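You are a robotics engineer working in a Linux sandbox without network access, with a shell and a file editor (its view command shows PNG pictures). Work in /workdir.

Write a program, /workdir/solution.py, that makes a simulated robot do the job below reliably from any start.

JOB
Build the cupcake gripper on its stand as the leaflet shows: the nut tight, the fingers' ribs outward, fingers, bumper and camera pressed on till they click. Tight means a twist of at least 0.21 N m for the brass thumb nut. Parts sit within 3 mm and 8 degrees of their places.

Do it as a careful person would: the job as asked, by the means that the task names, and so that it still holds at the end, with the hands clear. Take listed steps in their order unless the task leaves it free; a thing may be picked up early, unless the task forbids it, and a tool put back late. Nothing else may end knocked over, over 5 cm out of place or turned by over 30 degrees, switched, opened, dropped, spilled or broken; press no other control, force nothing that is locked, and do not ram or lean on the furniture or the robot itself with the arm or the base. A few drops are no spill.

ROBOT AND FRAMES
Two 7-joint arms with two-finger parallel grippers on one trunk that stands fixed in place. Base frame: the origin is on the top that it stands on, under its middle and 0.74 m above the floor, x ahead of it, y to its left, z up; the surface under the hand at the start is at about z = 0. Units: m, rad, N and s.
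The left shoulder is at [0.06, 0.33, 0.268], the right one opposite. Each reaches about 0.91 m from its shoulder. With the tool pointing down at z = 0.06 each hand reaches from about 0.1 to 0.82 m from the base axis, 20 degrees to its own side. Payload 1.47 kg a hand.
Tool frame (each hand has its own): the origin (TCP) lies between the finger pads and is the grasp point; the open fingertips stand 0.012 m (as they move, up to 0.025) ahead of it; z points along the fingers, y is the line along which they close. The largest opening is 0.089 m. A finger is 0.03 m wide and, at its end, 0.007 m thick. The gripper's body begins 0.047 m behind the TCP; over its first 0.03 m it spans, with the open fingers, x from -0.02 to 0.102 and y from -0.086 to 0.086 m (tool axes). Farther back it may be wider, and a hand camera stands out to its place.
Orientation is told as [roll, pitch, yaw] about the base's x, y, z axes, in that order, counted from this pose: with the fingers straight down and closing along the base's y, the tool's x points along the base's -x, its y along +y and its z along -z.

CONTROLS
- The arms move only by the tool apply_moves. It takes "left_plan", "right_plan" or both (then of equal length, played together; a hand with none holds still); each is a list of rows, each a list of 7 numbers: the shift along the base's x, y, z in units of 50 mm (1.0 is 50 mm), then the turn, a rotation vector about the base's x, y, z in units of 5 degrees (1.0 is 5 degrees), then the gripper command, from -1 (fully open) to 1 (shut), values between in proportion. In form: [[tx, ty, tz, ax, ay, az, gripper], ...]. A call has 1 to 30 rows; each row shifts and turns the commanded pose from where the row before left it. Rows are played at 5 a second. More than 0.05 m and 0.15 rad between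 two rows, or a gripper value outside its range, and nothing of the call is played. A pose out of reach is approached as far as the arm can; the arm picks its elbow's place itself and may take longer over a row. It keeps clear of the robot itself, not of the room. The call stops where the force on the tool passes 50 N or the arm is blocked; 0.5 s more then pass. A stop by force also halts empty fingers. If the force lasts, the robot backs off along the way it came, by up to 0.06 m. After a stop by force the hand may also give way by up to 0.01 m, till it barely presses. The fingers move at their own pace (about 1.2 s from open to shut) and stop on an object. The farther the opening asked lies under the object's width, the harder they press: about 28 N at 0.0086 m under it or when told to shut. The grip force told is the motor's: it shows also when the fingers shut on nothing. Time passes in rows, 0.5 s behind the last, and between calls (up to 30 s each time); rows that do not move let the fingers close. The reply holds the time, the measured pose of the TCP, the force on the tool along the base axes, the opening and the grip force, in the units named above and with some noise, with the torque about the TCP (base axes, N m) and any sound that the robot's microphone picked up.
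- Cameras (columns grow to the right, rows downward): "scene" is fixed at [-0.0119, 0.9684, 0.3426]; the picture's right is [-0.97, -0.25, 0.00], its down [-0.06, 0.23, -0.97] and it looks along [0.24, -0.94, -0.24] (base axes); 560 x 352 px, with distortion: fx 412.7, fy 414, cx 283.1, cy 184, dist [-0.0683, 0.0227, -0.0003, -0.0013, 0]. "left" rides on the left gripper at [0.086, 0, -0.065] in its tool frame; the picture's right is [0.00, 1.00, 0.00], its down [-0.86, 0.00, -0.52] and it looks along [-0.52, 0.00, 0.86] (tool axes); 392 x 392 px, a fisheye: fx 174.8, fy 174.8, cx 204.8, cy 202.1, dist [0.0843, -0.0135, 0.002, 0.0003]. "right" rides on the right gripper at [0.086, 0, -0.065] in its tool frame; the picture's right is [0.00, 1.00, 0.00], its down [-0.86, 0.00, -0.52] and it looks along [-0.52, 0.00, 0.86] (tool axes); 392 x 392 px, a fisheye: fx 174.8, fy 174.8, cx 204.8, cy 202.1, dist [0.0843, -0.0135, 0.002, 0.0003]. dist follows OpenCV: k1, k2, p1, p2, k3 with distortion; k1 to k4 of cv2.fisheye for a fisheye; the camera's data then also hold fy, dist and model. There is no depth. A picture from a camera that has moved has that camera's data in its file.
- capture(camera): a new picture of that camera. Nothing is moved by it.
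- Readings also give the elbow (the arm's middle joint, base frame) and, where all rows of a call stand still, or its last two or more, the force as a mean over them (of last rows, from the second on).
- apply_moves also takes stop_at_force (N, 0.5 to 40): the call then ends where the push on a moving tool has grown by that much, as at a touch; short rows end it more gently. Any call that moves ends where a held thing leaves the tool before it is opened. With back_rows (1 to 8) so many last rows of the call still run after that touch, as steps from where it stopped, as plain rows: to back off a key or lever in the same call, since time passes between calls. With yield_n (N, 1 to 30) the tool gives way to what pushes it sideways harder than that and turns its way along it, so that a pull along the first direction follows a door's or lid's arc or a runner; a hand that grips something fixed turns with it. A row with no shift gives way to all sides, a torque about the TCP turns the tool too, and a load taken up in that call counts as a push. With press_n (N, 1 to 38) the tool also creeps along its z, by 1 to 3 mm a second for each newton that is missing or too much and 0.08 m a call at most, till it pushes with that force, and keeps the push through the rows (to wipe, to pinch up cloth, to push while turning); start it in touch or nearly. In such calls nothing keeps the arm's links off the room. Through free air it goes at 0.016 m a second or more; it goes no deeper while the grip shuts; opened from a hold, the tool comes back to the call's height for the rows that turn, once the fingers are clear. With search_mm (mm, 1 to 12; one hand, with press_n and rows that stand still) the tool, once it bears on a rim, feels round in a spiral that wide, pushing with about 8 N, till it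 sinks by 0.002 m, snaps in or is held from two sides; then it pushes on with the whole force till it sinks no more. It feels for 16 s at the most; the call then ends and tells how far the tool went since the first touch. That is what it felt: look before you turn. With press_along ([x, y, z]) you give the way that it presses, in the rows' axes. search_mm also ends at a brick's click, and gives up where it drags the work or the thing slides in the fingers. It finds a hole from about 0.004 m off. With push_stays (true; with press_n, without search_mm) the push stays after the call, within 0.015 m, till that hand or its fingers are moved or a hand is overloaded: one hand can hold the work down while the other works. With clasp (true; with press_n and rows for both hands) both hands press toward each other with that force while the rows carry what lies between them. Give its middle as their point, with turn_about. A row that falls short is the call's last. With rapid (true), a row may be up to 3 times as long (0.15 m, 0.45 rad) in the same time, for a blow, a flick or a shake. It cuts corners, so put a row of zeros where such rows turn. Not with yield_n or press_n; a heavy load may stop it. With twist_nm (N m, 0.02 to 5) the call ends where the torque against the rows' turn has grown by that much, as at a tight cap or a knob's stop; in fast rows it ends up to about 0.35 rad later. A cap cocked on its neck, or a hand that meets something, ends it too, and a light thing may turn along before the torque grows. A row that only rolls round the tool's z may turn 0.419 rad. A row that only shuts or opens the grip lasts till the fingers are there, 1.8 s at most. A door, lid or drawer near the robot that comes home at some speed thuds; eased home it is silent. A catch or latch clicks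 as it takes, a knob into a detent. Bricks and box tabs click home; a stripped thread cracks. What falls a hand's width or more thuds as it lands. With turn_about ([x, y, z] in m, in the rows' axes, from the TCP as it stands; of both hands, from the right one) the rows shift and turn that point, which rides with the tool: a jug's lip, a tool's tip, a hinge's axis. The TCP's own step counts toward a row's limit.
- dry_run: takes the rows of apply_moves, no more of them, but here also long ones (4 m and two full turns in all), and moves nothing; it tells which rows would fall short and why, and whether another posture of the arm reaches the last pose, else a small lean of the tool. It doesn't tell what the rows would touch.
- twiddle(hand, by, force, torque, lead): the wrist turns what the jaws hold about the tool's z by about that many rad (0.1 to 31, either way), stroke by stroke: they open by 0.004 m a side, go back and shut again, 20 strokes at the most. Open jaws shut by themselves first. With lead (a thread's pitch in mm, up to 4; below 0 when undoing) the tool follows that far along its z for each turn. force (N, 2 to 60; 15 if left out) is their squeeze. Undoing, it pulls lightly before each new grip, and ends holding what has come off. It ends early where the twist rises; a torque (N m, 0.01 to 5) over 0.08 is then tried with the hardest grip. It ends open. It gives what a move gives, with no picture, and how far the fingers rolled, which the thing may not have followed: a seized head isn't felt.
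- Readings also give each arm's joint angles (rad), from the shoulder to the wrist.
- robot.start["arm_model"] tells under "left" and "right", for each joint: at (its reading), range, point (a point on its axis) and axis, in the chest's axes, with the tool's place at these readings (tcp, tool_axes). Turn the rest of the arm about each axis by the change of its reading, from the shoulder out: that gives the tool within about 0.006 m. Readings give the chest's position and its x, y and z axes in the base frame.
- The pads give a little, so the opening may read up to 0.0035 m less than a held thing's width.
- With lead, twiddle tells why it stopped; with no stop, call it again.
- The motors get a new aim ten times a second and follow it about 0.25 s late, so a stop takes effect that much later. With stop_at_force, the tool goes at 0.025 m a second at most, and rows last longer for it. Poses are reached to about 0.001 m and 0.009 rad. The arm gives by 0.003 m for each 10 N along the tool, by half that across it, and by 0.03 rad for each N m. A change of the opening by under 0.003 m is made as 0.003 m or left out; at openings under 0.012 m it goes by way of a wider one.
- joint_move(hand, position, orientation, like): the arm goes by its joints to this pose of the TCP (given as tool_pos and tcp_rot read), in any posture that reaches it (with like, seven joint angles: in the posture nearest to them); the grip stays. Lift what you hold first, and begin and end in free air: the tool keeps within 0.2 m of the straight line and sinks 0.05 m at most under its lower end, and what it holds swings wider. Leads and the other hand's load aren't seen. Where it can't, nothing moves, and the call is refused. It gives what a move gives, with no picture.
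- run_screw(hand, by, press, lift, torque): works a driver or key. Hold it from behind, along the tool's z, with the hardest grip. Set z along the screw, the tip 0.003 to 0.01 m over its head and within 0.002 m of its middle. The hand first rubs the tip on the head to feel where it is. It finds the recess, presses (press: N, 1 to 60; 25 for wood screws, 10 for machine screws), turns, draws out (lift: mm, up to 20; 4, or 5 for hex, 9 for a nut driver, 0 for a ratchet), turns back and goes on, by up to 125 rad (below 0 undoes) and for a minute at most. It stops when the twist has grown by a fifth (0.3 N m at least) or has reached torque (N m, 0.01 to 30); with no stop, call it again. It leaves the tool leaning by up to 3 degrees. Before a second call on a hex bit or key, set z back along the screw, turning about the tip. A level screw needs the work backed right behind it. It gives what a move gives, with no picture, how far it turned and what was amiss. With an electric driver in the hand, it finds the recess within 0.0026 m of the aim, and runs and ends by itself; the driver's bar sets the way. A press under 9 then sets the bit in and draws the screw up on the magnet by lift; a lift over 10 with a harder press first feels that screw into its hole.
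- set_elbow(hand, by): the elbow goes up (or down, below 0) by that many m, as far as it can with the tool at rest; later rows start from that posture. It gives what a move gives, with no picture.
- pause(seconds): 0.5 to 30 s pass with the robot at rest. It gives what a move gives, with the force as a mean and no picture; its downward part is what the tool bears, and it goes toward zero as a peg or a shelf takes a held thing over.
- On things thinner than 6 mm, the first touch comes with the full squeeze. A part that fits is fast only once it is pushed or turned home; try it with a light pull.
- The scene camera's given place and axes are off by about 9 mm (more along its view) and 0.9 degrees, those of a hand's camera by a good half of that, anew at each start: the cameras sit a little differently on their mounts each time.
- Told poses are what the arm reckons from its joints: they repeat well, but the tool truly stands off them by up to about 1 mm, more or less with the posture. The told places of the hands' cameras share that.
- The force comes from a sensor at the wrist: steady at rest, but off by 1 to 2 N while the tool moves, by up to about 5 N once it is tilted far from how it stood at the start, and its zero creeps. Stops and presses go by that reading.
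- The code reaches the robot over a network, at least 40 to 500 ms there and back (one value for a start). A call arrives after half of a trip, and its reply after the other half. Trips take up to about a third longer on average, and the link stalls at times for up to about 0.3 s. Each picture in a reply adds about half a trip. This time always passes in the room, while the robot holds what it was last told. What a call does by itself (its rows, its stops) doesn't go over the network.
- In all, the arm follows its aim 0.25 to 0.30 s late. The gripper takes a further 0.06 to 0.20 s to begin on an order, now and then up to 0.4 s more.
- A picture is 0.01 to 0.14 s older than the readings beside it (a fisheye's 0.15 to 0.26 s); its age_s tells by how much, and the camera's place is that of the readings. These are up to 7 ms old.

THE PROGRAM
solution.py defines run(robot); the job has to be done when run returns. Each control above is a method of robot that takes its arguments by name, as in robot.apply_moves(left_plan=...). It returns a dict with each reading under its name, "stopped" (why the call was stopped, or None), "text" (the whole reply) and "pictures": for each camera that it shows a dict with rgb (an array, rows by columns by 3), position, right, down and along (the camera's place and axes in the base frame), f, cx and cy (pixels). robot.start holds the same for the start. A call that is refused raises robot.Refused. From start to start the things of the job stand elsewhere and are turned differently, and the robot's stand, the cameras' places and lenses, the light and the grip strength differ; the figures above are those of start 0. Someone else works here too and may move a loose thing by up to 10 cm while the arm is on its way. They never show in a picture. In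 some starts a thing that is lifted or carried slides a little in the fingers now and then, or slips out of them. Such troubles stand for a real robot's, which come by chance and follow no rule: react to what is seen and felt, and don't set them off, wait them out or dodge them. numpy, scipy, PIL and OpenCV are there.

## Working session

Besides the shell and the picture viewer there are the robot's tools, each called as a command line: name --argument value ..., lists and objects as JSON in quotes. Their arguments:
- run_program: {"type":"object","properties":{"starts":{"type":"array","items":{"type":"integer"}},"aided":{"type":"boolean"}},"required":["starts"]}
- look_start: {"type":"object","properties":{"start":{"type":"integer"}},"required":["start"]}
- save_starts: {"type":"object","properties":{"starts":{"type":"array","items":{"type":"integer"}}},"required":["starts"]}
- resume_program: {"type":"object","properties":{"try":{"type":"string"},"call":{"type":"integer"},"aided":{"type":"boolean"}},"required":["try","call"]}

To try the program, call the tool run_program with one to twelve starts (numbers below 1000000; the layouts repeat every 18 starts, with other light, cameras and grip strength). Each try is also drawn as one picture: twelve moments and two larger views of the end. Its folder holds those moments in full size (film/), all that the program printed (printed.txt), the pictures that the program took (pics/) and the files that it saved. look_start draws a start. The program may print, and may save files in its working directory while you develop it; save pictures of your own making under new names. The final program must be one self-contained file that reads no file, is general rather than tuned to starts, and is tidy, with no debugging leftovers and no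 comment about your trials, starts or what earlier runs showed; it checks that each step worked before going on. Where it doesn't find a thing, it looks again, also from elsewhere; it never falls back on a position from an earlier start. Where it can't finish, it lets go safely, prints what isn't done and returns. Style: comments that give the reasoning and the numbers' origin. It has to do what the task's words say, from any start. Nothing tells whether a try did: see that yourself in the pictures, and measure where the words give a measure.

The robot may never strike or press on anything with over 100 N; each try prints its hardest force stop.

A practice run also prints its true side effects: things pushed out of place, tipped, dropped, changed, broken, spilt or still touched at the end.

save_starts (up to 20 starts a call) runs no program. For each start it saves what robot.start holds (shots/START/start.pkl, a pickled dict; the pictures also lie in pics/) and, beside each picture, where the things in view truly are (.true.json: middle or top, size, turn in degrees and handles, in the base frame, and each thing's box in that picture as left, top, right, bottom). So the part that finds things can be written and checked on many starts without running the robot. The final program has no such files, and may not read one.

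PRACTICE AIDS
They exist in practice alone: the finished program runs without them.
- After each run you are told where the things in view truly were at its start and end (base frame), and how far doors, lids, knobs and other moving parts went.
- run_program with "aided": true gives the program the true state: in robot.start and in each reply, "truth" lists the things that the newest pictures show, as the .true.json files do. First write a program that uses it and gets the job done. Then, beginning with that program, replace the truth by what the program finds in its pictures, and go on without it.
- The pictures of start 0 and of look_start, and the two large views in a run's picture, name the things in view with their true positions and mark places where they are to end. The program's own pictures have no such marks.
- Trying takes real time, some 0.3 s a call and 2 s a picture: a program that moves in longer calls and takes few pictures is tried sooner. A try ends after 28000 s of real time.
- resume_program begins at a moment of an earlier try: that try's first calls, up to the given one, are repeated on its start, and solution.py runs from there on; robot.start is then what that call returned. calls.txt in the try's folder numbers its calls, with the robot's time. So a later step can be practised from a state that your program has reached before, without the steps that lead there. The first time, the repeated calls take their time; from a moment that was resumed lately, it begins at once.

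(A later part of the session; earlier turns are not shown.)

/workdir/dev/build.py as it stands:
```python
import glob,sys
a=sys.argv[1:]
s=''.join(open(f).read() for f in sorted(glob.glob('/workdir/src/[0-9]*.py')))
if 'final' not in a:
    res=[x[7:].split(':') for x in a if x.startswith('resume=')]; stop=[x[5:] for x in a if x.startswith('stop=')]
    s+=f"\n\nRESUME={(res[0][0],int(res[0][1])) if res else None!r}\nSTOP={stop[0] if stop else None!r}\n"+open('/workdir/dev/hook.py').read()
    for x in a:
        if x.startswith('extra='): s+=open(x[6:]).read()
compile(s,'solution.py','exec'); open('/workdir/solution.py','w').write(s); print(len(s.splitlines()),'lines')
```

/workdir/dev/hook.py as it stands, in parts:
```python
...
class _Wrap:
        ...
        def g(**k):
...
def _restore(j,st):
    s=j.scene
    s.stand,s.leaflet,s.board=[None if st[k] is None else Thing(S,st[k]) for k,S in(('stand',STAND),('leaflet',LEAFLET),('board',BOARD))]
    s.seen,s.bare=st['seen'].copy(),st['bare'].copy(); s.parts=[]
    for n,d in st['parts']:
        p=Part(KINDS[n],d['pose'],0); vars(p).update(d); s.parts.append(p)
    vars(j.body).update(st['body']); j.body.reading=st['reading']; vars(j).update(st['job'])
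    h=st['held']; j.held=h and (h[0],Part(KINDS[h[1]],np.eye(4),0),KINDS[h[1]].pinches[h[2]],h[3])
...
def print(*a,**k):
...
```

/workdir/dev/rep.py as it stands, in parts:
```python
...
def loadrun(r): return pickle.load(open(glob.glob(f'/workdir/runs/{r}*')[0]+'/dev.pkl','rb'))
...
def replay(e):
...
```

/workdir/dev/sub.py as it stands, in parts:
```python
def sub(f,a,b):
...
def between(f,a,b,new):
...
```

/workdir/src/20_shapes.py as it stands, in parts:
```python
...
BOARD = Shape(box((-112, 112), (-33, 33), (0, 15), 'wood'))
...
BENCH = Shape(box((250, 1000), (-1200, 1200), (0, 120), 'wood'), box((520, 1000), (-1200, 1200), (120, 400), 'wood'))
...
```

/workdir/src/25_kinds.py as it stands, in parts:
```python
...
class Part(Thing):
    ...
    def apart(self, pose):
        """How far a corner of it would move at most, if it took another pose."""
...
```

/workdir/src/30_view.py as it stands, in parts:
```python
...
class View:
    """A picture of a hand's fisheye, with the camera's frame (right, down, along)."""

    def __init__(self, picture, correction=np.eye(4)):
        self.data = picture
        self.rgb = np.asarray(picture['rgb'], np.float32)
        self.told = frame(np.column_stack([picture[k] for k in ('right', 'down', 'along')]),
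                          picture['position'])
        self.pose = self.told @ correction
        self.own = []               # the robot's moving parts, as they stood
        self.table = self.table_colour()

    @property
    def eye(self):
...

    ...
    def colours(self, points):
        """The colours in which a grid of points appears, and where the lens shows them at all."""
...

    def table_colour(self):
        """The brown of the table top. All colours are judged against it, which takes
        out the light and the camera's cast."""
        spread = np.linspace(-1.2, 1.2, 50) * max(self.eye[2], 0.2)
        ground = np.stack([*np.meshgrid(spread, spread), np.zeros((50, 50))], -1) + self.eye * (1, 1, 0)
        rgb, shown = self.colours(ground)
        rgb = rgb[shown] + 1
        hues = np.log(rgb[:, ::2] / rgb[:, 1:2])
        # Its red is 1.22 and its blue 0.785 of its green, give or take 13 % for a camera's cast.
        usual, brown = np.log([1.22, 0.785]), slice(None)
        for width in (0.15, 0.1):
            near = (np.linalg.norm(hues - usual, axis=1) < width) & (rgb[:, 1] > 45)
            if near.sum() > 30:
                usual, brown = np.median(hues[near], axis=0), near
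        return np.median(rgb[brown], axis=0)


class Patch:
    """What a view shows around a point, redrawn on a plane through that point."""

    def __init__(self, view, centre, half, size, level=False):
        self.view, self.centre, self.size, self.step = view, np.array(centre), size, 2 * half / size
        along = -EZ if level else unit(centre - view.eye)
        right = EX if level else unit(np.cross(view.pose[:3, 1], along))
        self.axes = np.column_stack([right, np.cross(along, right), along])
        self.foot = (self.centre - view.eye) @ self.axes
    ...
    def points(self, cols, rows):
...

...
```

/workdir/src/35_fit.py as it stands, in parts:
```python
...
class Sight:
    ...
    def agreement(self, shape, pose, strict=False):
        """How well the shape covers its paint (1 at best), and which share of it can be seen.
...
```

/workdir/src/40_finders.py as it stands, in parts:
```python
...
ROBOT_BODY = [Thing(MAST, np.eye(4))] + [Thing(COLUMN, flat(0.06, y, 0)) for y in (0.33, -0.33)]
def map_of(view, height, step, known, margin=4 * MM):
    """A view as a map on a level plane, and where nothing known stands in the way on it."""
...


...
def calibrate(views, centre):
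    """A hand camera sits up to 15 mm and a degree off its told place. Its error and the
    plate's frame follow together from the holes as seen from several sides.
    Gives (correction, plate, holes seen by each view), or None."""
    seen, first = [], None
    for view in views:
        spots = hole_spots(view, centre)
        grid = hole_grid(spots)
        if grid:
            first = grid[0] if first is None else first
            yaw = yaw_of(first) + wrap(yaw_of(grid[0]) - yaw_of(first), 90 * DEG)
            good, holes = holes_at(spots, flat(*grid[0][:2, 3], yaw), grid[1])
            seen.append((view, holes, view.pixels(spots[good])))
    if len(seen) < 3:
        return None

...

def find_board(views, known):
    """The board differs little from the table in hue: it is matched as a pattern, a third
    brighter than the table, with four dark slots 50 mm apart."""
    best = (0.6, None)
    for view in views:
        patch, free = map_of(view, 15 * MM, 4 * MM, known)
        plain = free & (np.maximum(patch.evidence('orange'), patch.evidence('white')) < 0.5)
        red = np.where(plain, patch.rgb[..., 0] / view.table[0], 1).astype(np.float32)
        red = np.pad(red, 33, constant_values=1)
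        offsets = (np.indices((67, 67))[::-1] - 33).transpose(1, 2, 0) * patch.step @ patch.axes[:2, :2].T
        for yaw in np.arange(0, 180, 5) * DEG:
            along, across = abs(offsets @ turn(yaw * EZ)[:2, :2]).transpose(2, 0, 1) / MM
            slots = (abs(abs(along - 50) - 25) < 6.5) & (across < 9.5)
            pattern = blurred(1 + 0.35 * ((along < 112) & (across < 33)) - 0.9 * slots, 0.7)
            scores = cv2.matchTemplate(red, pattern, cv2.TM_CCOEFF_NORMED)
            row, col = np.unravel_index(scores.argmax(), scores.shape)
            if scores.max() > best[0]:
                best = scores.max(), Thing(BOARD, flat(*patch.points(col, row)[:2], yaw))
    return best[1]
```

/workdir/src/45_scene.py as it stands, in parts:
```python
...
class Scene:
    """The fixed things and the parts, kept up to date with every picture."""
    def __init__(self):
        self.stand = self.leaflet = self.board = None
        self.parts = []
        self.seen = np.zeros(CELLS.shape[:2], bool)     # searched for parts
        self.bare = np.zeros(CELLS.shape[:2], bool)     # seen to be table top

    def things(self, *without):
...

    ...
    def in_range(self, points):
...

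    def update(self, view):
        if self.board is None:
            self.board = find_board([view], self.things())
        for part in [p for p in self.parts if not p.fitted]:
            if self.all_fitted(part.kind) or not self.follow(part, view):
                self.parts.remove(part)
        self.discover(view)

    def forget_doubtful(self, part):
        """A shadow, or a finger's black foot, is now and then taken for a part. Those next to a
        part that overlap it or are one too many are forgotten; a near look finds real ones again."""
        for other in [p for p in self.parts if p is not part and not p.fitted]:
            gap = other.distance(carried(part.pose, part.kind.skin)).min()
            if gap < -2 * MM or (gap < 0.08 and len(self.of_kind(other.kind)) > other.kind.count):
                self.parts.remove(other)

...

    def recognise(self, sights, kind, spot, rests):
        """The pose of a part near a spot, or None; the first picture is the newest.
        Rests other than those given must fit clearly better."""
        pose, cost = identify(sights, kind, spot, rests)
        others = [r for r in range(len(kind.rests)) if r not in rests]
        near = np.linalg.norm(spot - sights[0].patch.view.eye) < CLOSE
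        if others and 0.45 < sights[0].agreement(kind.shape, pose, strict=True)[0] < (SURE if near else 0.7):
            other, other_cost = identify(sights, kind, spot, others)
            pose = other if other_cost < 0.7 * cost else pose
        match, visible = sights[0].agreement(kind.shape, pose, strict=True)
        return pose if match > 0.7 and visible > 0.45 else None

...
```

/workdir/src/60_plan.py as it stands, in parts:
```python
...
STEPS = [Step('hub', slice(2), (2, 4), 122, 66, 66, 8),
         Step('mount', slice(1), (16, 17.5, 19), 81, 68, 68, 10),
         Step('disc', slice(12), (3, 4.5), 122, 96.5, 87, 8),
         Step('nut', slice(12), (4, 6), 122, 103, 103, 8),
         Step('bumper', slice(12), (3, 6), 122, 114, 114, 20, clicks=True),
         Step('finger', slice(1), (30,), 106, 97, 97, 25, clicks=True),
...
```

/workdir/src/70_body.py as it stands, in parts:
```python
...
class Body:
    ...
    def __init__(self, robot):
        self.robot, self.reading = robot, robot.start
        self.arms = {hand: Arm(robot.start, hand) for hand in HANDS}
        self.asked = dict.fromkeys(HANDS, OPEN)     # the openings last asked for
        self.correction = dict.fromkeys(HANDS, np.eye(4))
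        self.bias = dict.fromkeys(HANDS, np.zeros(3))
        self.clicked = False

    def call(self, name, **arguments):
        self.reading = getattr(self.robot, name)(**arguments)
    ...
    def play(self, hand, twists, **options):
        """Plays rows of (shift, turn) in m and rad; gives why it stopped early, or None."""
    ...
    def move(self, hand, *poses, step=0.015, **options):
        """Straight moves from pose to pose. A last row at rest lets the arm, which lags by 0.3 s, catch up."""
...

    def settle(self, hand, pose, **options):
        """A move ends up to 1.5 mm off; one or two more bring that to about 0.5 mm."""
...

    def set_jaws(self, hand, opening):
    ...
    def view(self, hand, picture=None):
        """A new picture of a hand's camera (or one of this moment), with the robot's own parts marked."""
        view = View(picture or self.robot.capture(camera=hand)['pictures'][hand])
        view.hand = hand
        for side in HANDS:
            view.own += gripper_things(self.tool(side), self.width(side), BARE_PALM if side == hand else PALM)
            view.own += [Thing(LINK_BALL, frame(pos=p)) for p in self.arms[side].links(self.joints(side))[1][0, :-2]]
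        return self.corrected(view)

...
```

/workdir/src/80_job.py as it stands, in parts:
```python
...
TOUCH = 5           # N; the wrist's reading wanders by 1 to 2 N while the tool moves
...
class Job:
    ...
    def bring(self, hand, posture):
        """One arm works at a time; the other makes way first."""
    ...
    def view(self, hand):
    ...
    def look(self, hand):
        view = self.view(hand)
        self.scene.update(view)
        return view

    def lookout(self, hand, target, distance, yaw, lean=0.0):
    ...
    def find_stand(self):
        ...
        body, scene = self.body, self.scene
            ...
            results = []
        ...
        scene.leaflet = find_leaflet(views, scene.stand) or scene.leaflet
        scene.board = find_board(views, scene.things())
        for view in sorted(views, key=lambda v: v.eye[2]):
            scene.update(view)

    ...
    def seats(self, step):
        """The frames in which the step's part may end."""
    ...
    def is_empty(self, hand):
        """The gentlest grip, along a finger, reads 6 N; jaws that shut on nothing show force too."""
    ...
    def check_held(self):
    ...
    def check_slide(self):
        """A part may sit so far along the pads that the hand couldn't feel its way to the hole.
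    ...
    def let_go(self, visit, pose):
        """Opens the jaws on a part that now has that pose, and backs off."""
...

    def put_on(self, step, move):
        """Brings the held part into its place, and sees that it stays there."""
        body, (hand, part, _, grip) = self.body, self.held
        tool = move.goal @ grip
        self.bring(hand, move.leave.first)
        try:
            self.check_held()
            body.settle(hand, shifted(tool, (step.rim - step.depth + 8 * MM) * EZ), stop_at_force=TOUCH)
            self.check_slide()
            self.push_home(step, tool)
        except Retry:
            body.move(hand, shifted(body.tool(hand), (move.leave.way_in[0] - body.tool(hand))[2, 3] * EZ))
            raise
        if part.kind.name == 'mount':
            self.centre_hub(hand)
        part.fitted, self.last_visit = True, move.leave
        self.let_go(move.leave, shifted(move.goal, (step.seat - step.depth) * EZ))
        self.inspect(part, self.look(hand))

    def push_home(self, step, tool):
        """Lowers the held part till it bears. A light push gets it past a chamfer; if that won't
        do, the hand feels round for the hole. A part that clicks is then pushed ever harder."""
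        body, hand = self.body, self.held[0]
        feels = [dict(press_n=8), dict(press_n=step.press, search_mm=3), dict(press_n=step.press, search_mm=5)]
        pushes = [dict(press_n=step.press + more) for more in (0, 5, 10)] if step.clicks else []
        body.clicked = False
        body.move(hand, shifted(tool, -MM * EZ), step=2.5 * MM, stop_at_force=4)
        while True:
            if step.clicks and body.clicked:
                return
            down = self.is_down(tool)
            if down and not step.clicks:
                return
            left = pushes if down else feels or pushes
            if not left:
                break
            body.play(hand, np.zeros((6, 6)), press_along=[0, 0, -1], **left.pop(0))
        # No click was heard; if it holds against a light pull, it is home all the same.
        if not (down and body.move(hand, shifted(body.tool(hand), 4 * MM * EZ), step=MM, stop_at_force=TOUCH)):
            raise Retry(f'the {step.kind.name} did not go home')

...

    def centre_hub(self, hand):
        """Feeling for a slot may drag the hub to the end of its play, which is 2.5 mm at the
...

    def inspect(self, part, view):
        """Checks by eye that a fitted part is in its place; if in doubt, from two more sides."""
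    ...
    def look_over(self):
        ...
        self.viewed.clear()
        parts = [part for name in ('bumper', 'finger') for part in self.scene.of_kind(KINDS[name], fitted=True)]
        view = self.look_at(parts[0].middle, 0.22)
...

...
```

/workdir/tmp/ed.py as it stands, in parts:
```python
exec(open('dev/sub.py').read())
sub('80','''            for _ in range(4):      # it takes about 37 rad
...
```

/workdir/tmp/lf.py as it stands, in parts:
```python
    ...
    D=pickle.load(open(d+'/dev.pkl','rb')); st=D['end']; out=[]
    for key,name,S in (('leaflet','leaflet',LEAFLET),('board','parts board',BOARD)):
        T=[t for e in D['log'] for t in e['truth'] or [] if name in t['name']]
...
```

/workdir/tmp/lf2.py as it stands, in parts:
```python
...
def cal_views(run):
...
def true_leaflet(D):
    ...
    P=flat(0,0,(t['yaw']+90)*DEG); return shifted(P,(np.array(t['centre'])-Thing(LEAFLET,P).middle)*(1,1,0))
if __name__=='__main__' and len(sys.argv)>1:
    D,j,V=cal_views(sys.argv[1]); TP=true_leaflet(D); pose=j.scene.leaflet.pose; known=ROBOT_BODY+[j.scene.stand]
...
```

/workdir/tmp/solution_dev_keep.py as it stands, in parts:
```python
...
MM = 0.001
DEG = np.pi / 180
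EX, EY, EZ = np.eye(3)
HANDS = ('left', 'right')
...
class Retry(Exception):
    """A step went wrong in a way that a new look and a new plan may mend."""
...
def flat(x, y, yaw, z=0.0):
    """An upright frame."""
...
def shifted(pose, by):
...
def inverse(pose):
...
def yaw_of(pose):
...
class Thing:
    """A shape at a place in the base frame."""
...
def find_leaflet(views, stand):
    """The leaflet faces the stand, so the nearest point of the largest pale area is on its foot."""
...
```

View /workdir/tmp/a.png

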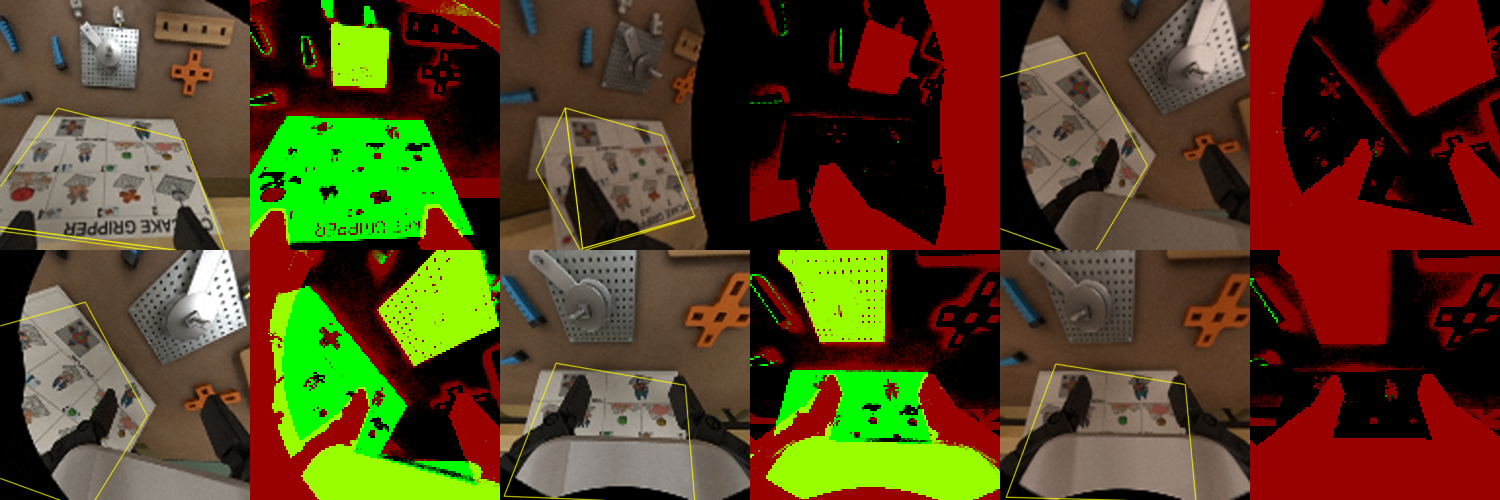

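```bash
cd /workdir && export OMP_NUM_THREADS=1; cat > tmp/hue.py <<'E'
exec(open('dev/rep.py').read())
import os
out={}
for d in sorted(glob.glob('runs/02[0346]_*')+glob.glob('runs/03[2-9]_*')+glob.glob('runs/0[4-9]*_*'))[int(sys.argv[1])::2]:
    if not os.path.exists(d+'/dev.pkl'): continue
    D=pickle.load(open(d+'/dev.pkl','rb'))
    for h in HANDS:
        T=np.array([View(e['pic']).table for e in D['log'] if e['hand']==h]); H=np.log(T[:,::2]/T[:,1:2])
        out[d[5:],h]=(H,T[:,1])
pickle.dump(out,open(f'tmp/hue{sys.argv[1]}.pkl','wb'))
E
(python3 tmp/hue.py 0 & python3 tmp/hue.py 1; wait); cat > tmp/hue2.py <<'E'
import pickle,numpy as np
O={**pickle.load(open('tmp/hue0.pkl','rb')),**pickle.load(open('tmp/hue1.pkl','rb'))}
u=np.log([1.22,0.785]); M=[]
for k,(H,G) in sorted(O.items()):
    m=np.median(H,0); dev=np.linalg.norm(H-m,axis=1); M.append(m-u)
    if dev.max()>0.07: print(k,(m-u).round(2),'n',len(H),'bad',(dev>0.07).sum(),'max %.2f'%dev.max(),'first',(H[0]-u).round(2),'worst',(H[dev.argmax()]-u).round(2))
M=np.array(M); print(M.mean(0).round(3),M.std(0).round(3),M.min(0).round(2),M.max(0).round(2),np.corrcoef(M.T)[0,1].round(2))
print(np.percentile(np.concatenate([np.linalg.norm(H-np.median(H,0),axis=1) for H,G in O.values()]),[50,90,99]).round(3))
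print((O['033_start80','right'][0]-u).round(2).tolist())
E
python3 tmp/hue2.py
```

```text
('024_start46', 'left') [ 0.02 -0.  ] n 57 bad 6 max 0.08 first [ 0.04 -0.05] worst [ 0.05 -0.07]
('024_start48', 'left') [-0.01 -0.02] n 226 bad 12 max 0.12 first [-0.01 -0.  ] worst [-0.1 -0.1]
('026_start54', 'left') [ 0.03 -0.03] n 54 bad 1 max 0.08 first [ 0.03 -0.03] worst [-0.01  0.04]
('026_start60', 'left') [ 0.   -0.03] n 117 bad 4 max 0.08 first [ 0.01 -0.06] worst [ 0.04 -0.11]
('032_start65', 'left') [ 0.01 -0.07] n 75 bad 4 max 0.08 first [ 0.02 -0.07] worst [-0.03  0.01]
('032_start65', 'right') [ 0.04 -0.07] n 59 bad 1 max 0.12 first [ 0.05 -0.09] worst [-0.07 -0.11]
('033_start79', 'right') [ 0.04 -0.08] n 35 bad 1 max 0.17 first [ 0.01 -0.05] worst [-0.1   0.02]
('033_start80', 'left') [ 0.04 -0.02] n 66 bad 1 max 0.07 first [ 0.06 -0.05] worst [-0.    0.04]
('033_start80', 'right') [0.02 0.02] n 53 bad 48 max 0.18 first [-0.04  0.1 ] worst [ 0.16 -0.09]
[ 0.014 -0.009] [0.036 0.034] [-0.12 -0.1 ] [0.1  0.08] -0.69
[0.011 0.031 0.076]
[[-0.04, 0.1], [-0.05, 0.09], [0.07, 0.02], [-0.04, 0.09], [0.13, -0.06], [0.04, 0.04], [-0.05, 0.1], [0.03, -0.11], [0.02, -0.07], [-0.04, 0.08], [-0.02, 0.11], [0.02, -0.11], [-0.04, 0.09], [0.15, -0.08], [0.01, 0.05], [0.13, -0.05], [-0.05, 0.1], [-0.04, 0.09], [-0.02, 0.07], [-0.05, 0.11], [-0.02, 0.09], [0.15, -0.08], [-0.05, 0.1], [0.13, -0.04], [0.08, 0.01], [-0.03, 0.08], [-0.04, 0.09], [0.1, -0.0], [0.13, -0.04], [-0.01, 0.1], [-0.05, 0.11], [-0.05, 0.13], [0.13, -0.05], [0.13, -0.06], [-0.04, 0.1], [-0.03, 0.1], [0.13, -0.05], [0.13, -0.05], [0.14, -0.06], [-0.04, 0.09], [-0.04, 0.09], [-0.04, 0.09], [0.14, -0.07], [0.14, -0.06], [0.14, -0.06], [0.11, -0.03], [0.14, -0.07], [0.14, -0.06], [0.13, -0.04], [0.16, -0.09], [0.13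, -0.05], [0.12, -0.03], [-0.04, 0.1]]
```

```bash
cd /workdir && export OMP_NUM_THREADS=1; cat > tmp/e.py <<'E'
exec(open('dev/sub.py').read())
sub('30','''    """A picture of a hand's fisheye, with the camera's frame (right, down, along)."""

    def __init__(self, picture, correction=np.eye(4)):''','''    """A picture of a hand's fisheye, with the camera's frame (right, down, along).
    `hue` is that of the table in this camera's other pictures, if it is known."""

    def __init__(self, picture, hue=None):''')
sub('30','''        self.pose = self.told @ correction
''','''        self.pose = self.told
''')
sub('30','''        self.table = self.table_colour()
''','''        self.table, self.hue = self.table_colour(hue)
''')
between('30','    def table_colour(self):','class Patch:','''    def table_colour(self, hue):
        """The brown of the table top, and its hue (red and blue over green, as logarithms). All
        colours are judged against it, which takes out the light and the camera's cast."""
        spread = np.linspace(-1.2, 1.2, 50) * max(self.eye[2], 0.2)
        ground = np.stack([*np.meshgrid(spread, spread), np.zeros((50, 50))], -1) + self.eye * (1, 1, 0)
        rgb, shown = self.colours(ground)
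        rgb = rgb[shown & (rgb[..., 1] > 30)] + 1
        hues = np.log(rgb[:, ::2] / rgb[:, 1:2])
        if hue is None:
            # Its red is 1.22 and its blue 0.785 of its green, give or take 20 % for a camera's cast.
            # Paper and plate may come as near to that, so it is the brownest of the common hues there.
            near = hues[np.argsort(np.linalg.norm(hues - np.log([1.22, 0.785]), axis=1))]
            near = near[:max(30, (np.linalg.norm(near - np.log([1.22, 0.785]), axis=1) < 0.22).sum())]
            alike = (np.linalg.norm(near[:, None] - near, axis=2) < 0.04).sum(1)
            hue = max(near[alike > 0.3 * alike.max()], key=lambda h: h[0] - h[1])
        for _ in range(3):
            off = np.linalg.norm(hues - hue, axis=1)
            brown = off <= max(0.1, np.sort(off)[30])
            hue = np.median(hues[brown], axis=0)
        return np.median(rgb[brown], axis=0), hue


''')
sub('70','''        self.clicked = False

    def call''','''        self.hues = {}      # of the table in each camera's first picture, which shows most of it
        self.clicked = False

    def call''')
sub('70','''        view = View(picture or self.robot.capture(camera=hand)['pictures'][hand])
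        view.hand = hand
''','''        view = View(picture or self.robot.capture(camera=hand)['pictures'][hand], self.hues.get(hand))
        view.hand = hand
        self.hues.setdefault(hand, view.hue)
''')
E
cat dev/sub.py; python3 tmp/e.py; sed -n 38,62p src/30_view.py; grep -n "View(" dev/*.py | cut -c1-140 | head
```

```text
def sub(f,a,b):
    import glob
    f=f if '/' in f else glob.glob(f'/workdir/src/{f}*.py')[0]
    s=open(f).read(); assert s.count(a)==1,(f,s.count(a),a); open(f,'w').write(s.replace(a,b))
def between(f,a,b,new):
    import glob
    f=f if '/' in f else glob.glob(f'/workdir/src/{f}*.py')[0]
    s=open(f).read(); i=s.index(a); j=s.index(b,i) if b else len(s); open(f,'w').write(s[:i]+new+s[j:])
        shown = (radius < 197) & (spots > 1).all(-1) & (spots < np.array(self.rgb.shape[1::-1]) - 2).all(-1)
        return cv2.remap(self.rgb, spots, None, cv2.INTER_CUBIC).clip(0), shown

    def table_colour(self, hue):
        """The brown of the table top, and its hue (red and blue over green, as logarithms). All
        colours are judged against it, which takes out the light and the camera's cast."""
        spread = np.linspace(-1.2, 1.2, 50) * max(self.eye[2], 0.2)
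        ground = np.stack([*np.meshgrid(spread, spread), np.zeros((50, 50))], -1) + self.eye * (1, 1, 0)
        rgb, shown = self.colours(ground)
        rgb = rgb[shown & (rgb[..., 1] > 30)] + 1
        hues = np.log(rgb[:, ::2] / rgb[:, 1:2])
        if hue is None:
            # Its red is 1.22 and its blue 0.785 of its green, give or take 20 % for a camera's cast.
            # Paper and plate may come as near to that, so it is the brownest of the common hues there.
            near = hues[np.argsort(np.linalg.norm(hues - np.log([1.22, 0.785]), axis=1))]
            near = near[:max(30, (np.linalg.norm(near - np.log([1.22, 0.785]), axis=1) < 0.22).sum())]
            alike = (np.linalg.norm(near[:, None] - near, axis=2) < 0.04).sum(1)
            hue = max(near[alike > 0.3 * alike.max()], key=lambda h: h[0] - h[1])
        for _ in range(3):
            off = np.linalg.norm(hues - hue, axis=1)
            brown = off <= max(0.1, np.sort(off)[30])
            hue = np.median(hues[brown], axis=0)
        return np.median(rgb[brown], axis=0), hue
```

```bash
cd /workdir && export OMP_NUM_THREADS=1; cat > tmp/e.py <<'E'
exec(open('dev/sub.py').read())
between('30','''            near = hues[np.argsort''','''            alike =''','''            near = hues[around(np.log([1.22, 0.785]), 0.22)]
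''')
between('30','''            off = np.linalg.norm(hues - hue, axis=1)''','''            hue = np.median(hues[brown]''','''            brown = around(hue, 0.1)
''')
sub('30','''        if hue is None:
            # Its red''','''
        def around(middle, width):
            off = np.linalg.norm(hues - middle, axis=1)
            return off <= max(width, np.quantile(off, 0.02))
        if hue is None:
            # Its red''')
E
python3 tmp/e.py; python3 dev/build.py; cat > tmp/hue3.py <<'E'
exec(open('dev/rep.py').read())
import os
O={**pickle.load(open('tmp/hue0.pkl','rb')),**pickle.load(open('tmp/hue1.pkl','rb'))}; u=np.log([1.22,0.785]); allv=[]; bad=0;n=0
for d in sorted({k[0] for k in O})[int(sys.argv[1])::2]:
    D=loadrun(d)
    for h in HANDS:
        L=[e for e in D['log'] if e['hand']==h]; v0=View(L[0]['pic']); H0,G0=O[d,h]
        V=[View(e['pic'],v0.hue) for e in L]; H=np.array([v.hue for v in V]); G=np.array([v.table[1] for v in V]); m=np.median(H,0)
        dev=np.linalg.norm(H-m,axis=1); df=np.linalg.norm(H-H0,axis=1); allv+=list(zip(dev,df,abs(np.log(G/G0))))
        if dev.max()>0.075: print(d,h,(m-u).round(2),'first',(v0.hue-m).round(2),'bad',(dev>0.07).sum(),'max %.2f'%dev.max(),L[dev.argmax()]['n'])
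        for c in itertools.product((-0.13,0,0.13),repeat=2):
            want=u+c; p=dict(L[0]['pic']); g=np.exp(want-m); p['rgb']=(p['rgb']*np.array([g[0],1,g[1]])).clip(0,255); n+=1
            if np.linalg.norm(View(p).hue-want)>0.07: bad+=1; print('   cast',d,h,c,(View(p).hue-want).round(2))
print(np.percentile(allv,[50,90,99,100],axis=0).round(3).T,bad,n)
E
(python3 tmp/hue3.py 0 > tmp/h0.txt & python3 tmp/hue3.py 1 > tmp/h1.txt; wait); grep -v cast tmp/h0.txt tmp/h1.txt -h; grep -h cast tmp/h0.txt tmp/h1.txt | head -20
```

```text
2295 lines
020_start28 left [-0.02  0.03] first [-0.08 -0.22] bad 14 max 0.30 539
032_start65 right [ 0.04 -0.07] first [ 0.01 -0.01] bad 1 max 0.11 82
[[0.008 0.026 0.055 0.3  ]
 [0.007 0.016 0.176 0.358]
 [0.001 0.008 0.364 0.758]] 34 630
024_start48 left [-0.01 -0.01] first [-0.    0.01] bad 3 max 0.12 930
026_start60 left [-0.   -0.03] first [ 0.01 -0.03] bad 6 max 0.08 338
033_start79 right [ 0.04 -0.08] first [-0.01  0.01] bad 1 max 0.09 442
[[0.009 0.027 0.053 0.125]
 [0.008 0.016 0.031 0.184]
 [0.001 0.009 0.049 0.903]] 24 630
   cast 020_start22 right (0, 0.13) [-0.06 -0.28]
   cast 020_start22 right (0.13, 0.13) [-0.06 -0.28]
   cast 020_start24 right (0, 0.13) [-0.06 -0.26]
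   cast 020_start24 right (0.13, 0.13) [-0.06 -0.26]
   cast 020_start26 right (0, 0.13) [-0.05 -0.28]
   cast 020_start26 right (0.13, 0.13) [-0.06 -0.28]
   cast 020_start28 left (0, 0.13) [-0.08 -0.22]
   cast 020_start28 left (0.13, 0.13) [-0.08 -0.22]
   cast 023_start31 right (0, 0.13) [-0.07 -0.27]
   cast 023_start31 right (0.13, 0.13) [-0.07 -0.27]
   cast 023_start40 right (0, 0.13) [-0.08 -0.23]
   cast 023_start40 right (0.13, 0.13) [-0.08 -0.23]
   cast 023_start42 right (0, 0.13) [-0.07 -0.26]
   cast 023_start42 right (0.13, 0.13) [-0.07 -0.26]
   cast 024_start38 right (0, 0.13) [-0.06 -0.28]
   cast 024_start38 right (0.13, 0.13) [-0.06 -0.28]
   cast 024_start43 left (0, 0.13) [-0.07 -0.23]
   cast 024_start43 left (0.13, 0.13) [-0.07 -0.23]
   cast 026_start51 right (0, 0.13) [-0.07 -0.23]
   cast 026_start51 right (0.13, 0.13) [-0.07 -0.23]
```

```bash
cd /workdir && export OMP_NUM_THREADS=1; cat > tmp/e.py <<'E'
exec(open('dev/sub.py').read())
sub('30','''            # Paper and plate may come as near to that, so it is the brownest of the common hues there.''','''            # Paper, plate and bench may come as near to that, but of the common hues it is the reddest.''')
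sub('30','key=lambda h: h[0] - h[1])','key=lambda h: h[0])')
E
python3 tmp/e.py; python3 dev/build.py;(python3 tmp/hue3.py 0 > tmp/h0.txt & python3 tmp/hue3.py 1 > tmp/h1.txt; wait); grep -v cast tmp/h0.txt tmp/h1.txt -h; grep -h cast tmp/h0.txt tmp/h1.txt | head -20
```

```text
2295 lines
032_start65 right [ 0.04 -0.07] first [ 0.01 -0.01] bad 1 max 0.11 82
[[0.008 0.025 0.05  0.106]
 [0.007 0.016 0.088 0.358]
 [0.001 0.007 0.256 0.758]] 0 630
024_start48 left [-0.01 -0.01] first [-0.    0.01] bad 3 max 0.12 930
026_start60 left [-0.   -0.03] first [ 0.01 -0.03] bad 6 max 0.08 338
033_start79 right [ 0.04 -0.08] first [-0.01  0.01] bad 1 max 0.09 442
[[0.009 0.027 0.053 0.125]
 [0.008 0.016 0.031 0.184]
 [0.001 0.009 0.049 0.903]] 0 630
```

```bash
cd /workdir && export OMP_NUM_THREADS=1; cat > tmp/e.py <<'E'
exec(open('dev/sub.py').read())
sub('40','''def find_board(views, known):
    """The board differs little from the table in hue: it is matched as a pattern, a third
    brighter than the table, with four dark slots 50 mm apart."""
    best = (0.6, None)
    for view in views:
        patch, free = map_of(view, 15 * MM, 4 * MM, known)
''','''def board_match(view, known):
    """The best place for the board in a view, as (score, frame). It differs little from the table in
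    hue, so it is matched as a pattern: a third brighter, with four dark slots 50 mm apart."""
    best = (0, None)
    if True:
        patch, free = map_of(view, 15 * MM, 4 * MM, known)
''')
s=open('src/40_finders.py').read(); i=s.index('    if True:\n'); head,tail=s[:i],s[i+len('    if True:\n'):]
tail=''.join(l[4:] if l.startswith('        ') else l for l in tail.splitlines(True)).replace('Thing(BOARD, flat(*patch.points(col, row)[:2], yaw))','flat(*patch.points(col, row)[:2], yaw)').replace('return best[1]','return best')
open('src/40_finders.py','w').write(head+tail)
sub('45','''        if self.board is None:
            self.board = find_board([view], self.things())
''','''        self.find_board(view)
''')
sub('45','''    def forget_doubtful(''','''    def find_board(self, view):
        """A board that is partly hidden may be matched one slot off, so a better view overrules that."""
        if self.board_score < 0.8:
            score, pose = board_match(view, self.things(self.board))
            if score > self.board_score and self.in_range(pose[:3, 3]):
                self.board_score, self.board = score, Thing(BOARD, pose)

    def forget_doubtful(''')
sub('45','''        self.parts = []
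''','''        self.board_score = 0.6      # a match has to be better than this
        self.parts = []
''')
sub('80','''        scene.board = find_board(views, scene.things())
''','''        for view in views:
            scene.find_board(view)
''')
E
python3 tmp/e.py; python3 dev/build.py; tail -22 src/40_finders.py; cat > tmp/bd.py <<'E'
exec(open('tmp/lf2.py').read().split("if __name__")[0])
import os
for d in sorted(glob.glob('runs/03[23]_*'))[int(sys.argv[1])::2]:
    D,j,V=cal_views(d[5:]); t=[t for e in D['log'] for t in e['truth'] or [] if 'parts board' in t['name']][0]
    V+=[replay(e)[1] for e in D['log'][len(V):len(V)+10]]
    out=[]; t0=time.process_time()
    for v in V:
        s,p=board_match(v,ROBOT_BODY+[j.scene.stand,j.scene.leaflet,Thing(BENCH,j.scene.leaflet.pose)])
        err=np.linalg.norm((p[:3,3]-t['centre'])[:2])*1000
        if s>0.55: out.append(f'{s:.2f}'+(f'!{err:.0f}' if err>12 else ''))
    print(d[5:],' '.join(out),'%.2fs'%((time.process_time()-t0)/len(V)))
E
(python3 tmp/bd.py 0 > tmp/h0.txt & python3 tmp/bd.py 1 > tmp/h1.txt; wait); cat tmp/h0.txt tmp/h1.txt | cut -c1-170
```

```text
2302 lines
        pose = refine(sights, LEAFLET, pose)[0]
    return Thing(LEAFLET, pose) if max(s.agreement(LEAFLET, pose)[0] for s in sights) > 0.7 else None


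def board_match(view, known):
    """The best place for the board in a view, as (score, frame). It differs little from the table in
    hue, so it is matched as a pattern: a third brighter, with four dark slots 50 mm apart."""
    best = (0, None)
    patch, free = map_of(view, 15 * MM, 4 * MM, known)
    plain = free & (np.maximum(patch.evidence('orange'), patch.evidence('white')) < 0.5)
    red = np.where(plain, patch.rgb[..., 0] / view.table[0], 1).astype(np.float32)
    red = np.pad(red, 33, constant_values=1)
    offsets = (np.indices((67, 67))[::-1] - 33).transpose(1, 2, 0) * patch.step @ patch.axes[:2, :2].T
    for yaw in np.arange(0, 180, 5) * DEG:
        along, across = abs(offsets @ turn(yaw * EZ)[:2, :2]).transpose(2, 0, 1) / MM
        slots = (abs(abs(along - 50) - 25) < 6.5) & (across < 9.5)
        pattern = blurred(1 + 0.35 * ((along < 112) & (across < 33)) - 0.9 * slots, 0.7)
        scores = cv2.matchTemplate(red, pattern, cv2.TM_CCOEFF_NORMED)
        row, col = np.unravel_index(scores.argmax(), scores.shape)
        if scores.max() > best[0]:
            best = scores.max(), flat(*patch.points(col, row)[:2], yaw)
    return best
032_start61 0.66 0.63 0.65 0.65 0.68 0.59 0.62 0.61!237 0.56 0.04s
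032_start63 0.59!818 0.61 0.70 0.73 0.62 0.61 0.69 0.69 0.60 0.63 0.57 0.65!51 0.03s
032_start65 0.56!933 0.64 0.63 0.62 0.60!363 0.05s
032_start67 0.77 0.76 0.67 0.65 0.64 0.71 0.64 0.64 0.63 0.64 0.58 0.61 0.61 0.57 0.66 0.03s
032_start69 0.64 0.57 0.69 0.66 0.62 0.71 0.65 0.60 0.64 0.56!364 0.65!405 0.63 0.03s
032_start71 0.66 0.69!948 0.64 0.68 0.64 0.56 0.63 0.63 0.66 0.64 0.57 0.60 0.58!288 0.66 0.64!318 0.03s
033_start61 0.66 0.66 0.68 0.66 0.68 0.57 0.56!388 0.03s
033_start74 0.66 0.62 0.61 0.63 0.68 0.60 0.62 0.63 0.61 0.03s
033_start76 0.68 0.66 0.65 0.60 0.67 0.60 0.60 0.66 0.59 0.72 0.63 0.63 0.03s
033_start78 0.63!335 0.63!672 0.57!431 0.64 0.60 0.59 0.67 0.66 0.62 0.60!188 0.59 0.62 0.58 0.56!350 0.60 0.63 0.68 0.63!54 0.60 0.62 0.03s
033_start80 0.61!671 0.66 0.67 0.71 0.69 0.57!530 0.55!267 0.57 0.58 0.66 0.60 0.59!699 0.56!983 0.05s
033_start82 0.75 0.68 0.62!54 0.68 0.65!50 0.03s
032_start62 0.71 0.67 0.65 0.67 0.69 0.56 0.63 0.64 0.62 0.60!219 0.63 0.56 0.65 0.03s
032_start64 0.69 0.68 0.59!49 0.69 0.62!52 0.03s
032_start66 0.70 0.64 0.66 0.59 0.60 0.65 0.65 0.67 0.62 0.03s
032_start68 0.62 0.56!685 0.67 0.61 0.60!396 0.65 0.60 0.57 0.64 0.65 0.66 0.56 0.03s
032_start70 0.68 0.71 0.60!575 0.63 0.63 0.61 0.67 0.61 0.62 0.67 0.68 0.66 0.59 0.03s
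032_start72 0.74 0.71 0.58 0.60 0.63 0.67 0.59 0.60 0.62 0.56 0.58 0.56 0.03s
033_start73 0.67 0.65 0.64 0.62 0.58 0.68 0.64 0.65 0.65 0.58!251 0.03s
033_start75 0.73 0.77 0.66 0.69 0.61 0.69 0.55!541 0.62 0.66 0.69 0.67 0.65 0.59 0.68 0.64 0.03s
033_start77 0.69 0.65 0.60 0.59 0.66 0.61 0.58 0.58 0.61 0.63 0.57 0.63 0.65 0.03s
033_start79 0.57 0.57 0.57 0.66 0.66 0.05s
033_start81 0.57!719 0.62 0.66 0.55 0.59 0.68 0.62 0.56 0.60 0.60!53 0.03s
033_start83 0.68 0.72 0.61 0.62 0.72 0.67 0.03s
```

```bash
cd /workdir && export OMP_NUM_THREADS=1; cat > tmp/e.py <<'E'
exec(open('dev/sub.py').read())
between('45','    def find_board(self, view):','    def forget_doubtful(','''    def find_board(self, view):
        """One match may be chance, or a slot off where the board is partly hidden. So the place
        counts that most views agree on, two at the least; five settle it."""
        if self.board_votes < 5:
            score, pose = board_match(view, self.things(self.board))
            if score > 0.55 and self.in_range(pose[:3, 3]):
                self.board_matches.append((score, pose))
                self.board_votes, _, pose = max(
                    ((sum(np.linalg.norm((other - pose)[:3, 3]) < 0.015 for _, other in self.board_matches), score, pose)
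                     for score, pose in self.board_matches), key=lambda match: match[:2])
                self.board = Thing(BOARD, pose) if self.board_votes > 1 else None

''')
sub('45','''        self.board_score = 0.6      # a match has to be better than this
''','''        self.board_matches, self.board_votes = [], 0
''')
sub('45','''        self.find_board(view)
        for part''','''        for part''')
sub('80','''        view = self.view(hand)
        self.scene.update(view)
''','''        view = self.view(hand)
        self.scene.find_board(view)
        self.scene.update(view)
''')
sub('/workdir/dev/hook.py',"    s.seen,s.bare=","    s.board_votes=5*(s.board is not None)\n    s.seen,s.bare=")
E
python3 tmp/e.py; python3 dev/build.py; cat > tmp/bd.py <<'E'
exec(open('tmp/lf2.py').read().split("if __name__")[0])
import os
for d in sorted(glob.glob('runs/03[23]_*')+glob.glob('runs/02[46]_*'))[int(sys.argv[1])::2]:
    D,j,V=cal_views(d[5:]); t=[t for e in D['log'] for t in e['truth'] or [] if 'parts board' in t['name']][0]
    s=Scene(); s.stand=j.scene.stand; s.leaflet=find_leaflet(V,s.stand); TP=true_leaflet(D)
    for v in V: s.find_board(v)
    print(d[5:],'leaflet',((inverse(TP)@s.leaflet.pose)[:2,3]*1000).round(),round(yaw_of(inverse(TP)@s.leaflet.pose)/DEG,1),'board',s.board_votes,s.board and round(np.linalg.norm((s.board.pose[:3,3]-t['centre'])[:2])*1000),end=' | ')
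E
(python3 tmp/bd.py 0 > tmp/h0.txt & python3 tmp/bd.py 1 > tmp/h1.txt; wait); cat tmp/h0.txt tmp/h1.txt | sed 's/_start/:/g; s/leaflet //g'
```

```text
2308 lines
024:34 [ 2. -1.] 0.6 board 5 3 | 024:36 [ 4. -1.] -0.6 board 5 2 | 024:38 [2. 4.] -0.4 board 5 1 | 024:43 [1. 4.] -0.9 board 4 7 | 024:45 [ 2. -0.] 0.6 board 5 2 | 024:47 [2. 1.] 0.7 board 5 2 | 026:48 [2. 1.] 0.1 board 5 1 | 026:51 [2. 1.] 0.4 board 5 2 | 026:53 [ 2. -1.] 0.1 board 5 2 | 026:55 [-1. -1.] 0.0 board 5 3 | 026:57 [ 3. -1.] -0.1 board 5 1 | 026:59 [ 4. -1.] 0.4 board 5 2 | 032:61 [1. 4.] -0.5 board 5 5 | 032:63 [1. 1.] 0.2 board 5 3 | 032:65 [-0. -0.] 1.1 board 3 2 | 032:67 [-0.  0.] -0.5 board 5 1 | 032:69 [-0.  1.] 0.6 board 5 3 | 032:71 [3. 0.] 0.1 board 5 4 | 033:61 [3. 4.] -0.7 board 5 6 | 033:74 [-0.  3.] -0.5 board 5 2 | 033:76 [2. 2.] -0.1 board 5 3 | 033:78 [2. 2.] 0.3 board 5 1 | 033:80 [2. 3.] -0.4 board 5 4 | 033:82 [2. 4.] -0.7 board 3 4 | 024:35 [1. 1.] 0.3 board 5 3 | 024:37 [ 1. -0.] 0.4 board 5 1 | 024:39 [ 2. -1.] 0.1 board 5 3 | 024:44 [3. 4.] -0.6 board 5 5 | 024:46 [4. 4.] -0.7 board 5 5 | 024:48 [ 2. -0.] -0.3 board 5 1 | 026:49 [4. 1.] -0.1 board 5 1 | 026:52 [2. 0.] 0.2 board 5 1 | 026:54 [ 2. -0.] -0.5 board 5 3 | 026:56 [0. 0.] 0.0 board 5 2 | 026:58 [1. 4.] -1.5 board 5 1 | 026:60 [3. 1.] -0.0 board 5 3 | 032:62 [-1.  3.] -0.2 board 5 3 | 032:64 [2. 4.] -0.8 board 3 2 | 032:66 [ 2. -0.] -0.0 board 5 1 | 032:68 [2. 4.] -0.4 board 5 3 | 032:70 [3. 1.] 0.1 board 5 1 | 032:72 [3. 1.] -0.7 board 5 2 | 033:73 [2. 0.] 0.4 board 5 1 | 033:75 [ 2. -0.] -0.1 board 5 3 | 033:77 [ 3. -2.] 0.2 board 5 5 | 033:79 [4. 3.] -0.7 board 3 4 | 033:81 [ 2. -1.] 0.0 board 5 3 | 033:83 [ 1. -0.] 0.5 board 5 2 | 
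```

```bash
cd /workdir && export OMP_NUM_THREADS=1; cat > tmp/e.py <<'E'
exec(open('dev/sub.py').read())
between('80','    def put_on(self, step, move):','    def centre_hub(','''    def put_on(self, step, move):
        """Brings the held part into its place, and sees that it stays there."""
        body, (hand, part, _, grip) = self.body, self.held
        tool, seat = move.goal @ grip, shifted(move.goal, (step.seat - step.depth) * EZ)
        self.bring(hand, move.leave.first)
        try:
            self.check_held()
            body.settle(hand, shifted(tool, (step.rim - step.depth + 8 * MM) * EZ), stop_at_force=TOUCH)
            self.check_slide()
            self.push_home(step, tool)
            if part.kind.name == 'mount':
                self.centre_hub(hand)
            self.let_go(move.leave, seat)
        except Retry:
            body.move(hand, shifted(body.tool(hand), (move.leave.way_in[0] - body.tool(hand))[2, 3] * EZ))
            if step.clicks or not self.is_empty(hand):
                raise
            # A loose fit that leaves the jaws right over its place may well have slid into it.
            body.set_jaws(hand, move.leave.opening)
            if not self.scene.shows_seated(part.kind, seat, body.view(hand)):
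                raise
            self.held, part.pose = None, seat
            self.scene.parts.append(part)
        part.fitted, self.last_visit = True, move.leave
        self.inspect(part, self.look(hand))

    def push_home(self, step, tool):
        """Lowers the held part till it bears. A light push gets it past a chamfer; if that won't
        do, the hand feels round for the hole. A part that clicks is then pushed ever harder."""
        body, hand = self.body, self.held[0]
        feels = [dict(press_n=8), dict(press_n=step.press, search_mm=3), dict(press_n=step.press, search_mm=5)]
        pushes = [dict(press_n=step.press + more) for more in (0, 5, 10)] if step.clicks else []
        body.clicked = False
        body.move(hand, shifted(tool, -MM * EZ), step=2.5 * MM, stop_at_force=4)
        while True:
            if step.clicks and body.clicked:
                return
            down = self.height_left(tool) < 5 * MM      # every rim is 8 mm or more above the depth
            if down and not step.clicks:
                return
            left = pushes if down else feels or pushes
            if not left:
                break
            body.play(hand, np.zeros((6, 6)), press_along=[0, 0, -1], **left.pop(0))
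        if step.clicks:     # no click was heard; if it holds against a light pull, it is home all the same
            home = down and body.move(hand, shifted(body.tool(hand), 4 * MM * EZ), step=MM, stop_at_force=TOUCH)
        else:               # these rims are 13 mm up or more: below that, the part just hangs low in the jaws
            home = self.height_left(tool) < 10 * MM
        if not home:
            raise Retry(f'the {step.kind.name} did not go home')

    def height_left(self, tool):
        """How far the hand still is above the pose that puts its part home."""
        self.check_held()
        off = (self.body.tool(self.held[0]) - tool)[:3, 3]
        if np.linalg.norm(off[:2]) > 8 * MM or off[2] < -6 * MM:
            raise Retry(f'the {self.held[1].kind.name} slid off its place')
        return off[2]

''')
sub('45','''    def recognise(self''','''    def shows_seated(self, kind, seat, view):
        """Whether a view plainly shows a part in a seat, and not on the rim 13 mm above it."""
        sight = self.sight(view, kind, Thing(kind.shape, seat).middle, level=seat[2, 3] + 0.012)
        (match, visible), (on_rim, _) = (sight.agreement(kind.shape, shifted(seat, z * EZ)) for z in (0, 13 * MM))
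        return visible > 0.3 and match > max(0.7, on_rim)

    def recognise(self''')
E
python3 tmp/e.py; python3 dev/build.py; cat > tmp/seat.py <<'E'
exec(open('dev/rep.py').read())
import re,collections
R=collections.defaultdict(list)
for d in sorted(glob.glob('runs/03[23]_*'))[int(sys.argv[1])::2]:
    D=loadrun(d[5:]); prev=None; last=0
    for e in D['log']:
        if e['state']['stand'] is None: continue
        nf=sum(p[1]['fitted'] for p in e['state']['parts'])
        if nf>last and nf<=7:
            j,v=replay(e); p=j.scene.parts[-1]; j.scene.parts.remove(p); k=p.kind
            s=j.scene.sight(v,k,p.middle,level=p.pose[2,3]+0.012)
            R[k.name].append([*s.agreement(k.shape,p.pose),s.agreement(k.shape,shifted(p.pose,13*MM*EZ))[0],j.scene.shows_seated(k,p.pose,v)])
            if k.name=='mount' and nf<5:
                for seat in j.seats(STEPS[1]):
                    if np.linalg.norm((seat-p.pose)[:3,3])>0.02: R['empty'].append([0,0,0,j.scene.shows_seated(k,seat,v)])
        last=nf
for k,r in R.items(): r=np.array(r,float); print(k,len(r),'min',r.min(0).round(2),'med',np.median(r,0).round(2),'margin',(r[:,0]-r[:,2]).min().round(2),'yes',r[:,3].mean().round(2))
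E
(python3 tmp/seat.py 0 > tmp/h0.txt & python3 tmp/seat.py 1 > tmp/h1.txt; wait); cat tmp/h0.txt tmp/h1.txt
```

```text
2324 lines
hub 12 min [0.9  0.95 0.79 1.  ] med [0.93 0.95 0.82 1.  ] margin 0.09 yes 1.0
mount 47 min [0.87 0.84 0.73 1.  ] med [0.93 1.   0.83 1.  ] margin 0.04 yes 1.0
empty 72 min [0. 0. 0. 0.] med [0. 0. 0. 0.] margin 0.0 yes 0.0
disc 11 min [0.88 0.83 0.74 1.  ] med [0.98 0.84 0.84 1.  ] margin 0.11 yes 1.0
nut 11 min [0.76 0.61 0.59 1.  ] med [0.89 0.62 0.67 1.  ] margin 0.1 yes 1.0
hub 11 min [0.91 0.95 0.8  1.  ] med [0.93 0.95 0.82 1.  ] margin 0.1 yes 1.0
mount 44 min [0.84 0.85 0.75 1.  ] med [0.93 1.   0.83 1.  ] margin 0.03 yes 1.0
empty 66 min [0. 0. 0. 0.] med [0. 0. 0. 0.] margin 0.0 yes 0.0
disc 11 min [0.88 0.83 0.7  1.  ] med [0.98 0.84 0.83 1.  ] margin 0.13 yes 1.0
nut 11 min [0.82 0.61 0.66 0.  ] med [0.89 0.62 0.69 1.  ] margin -0.01 yes 0.91
```

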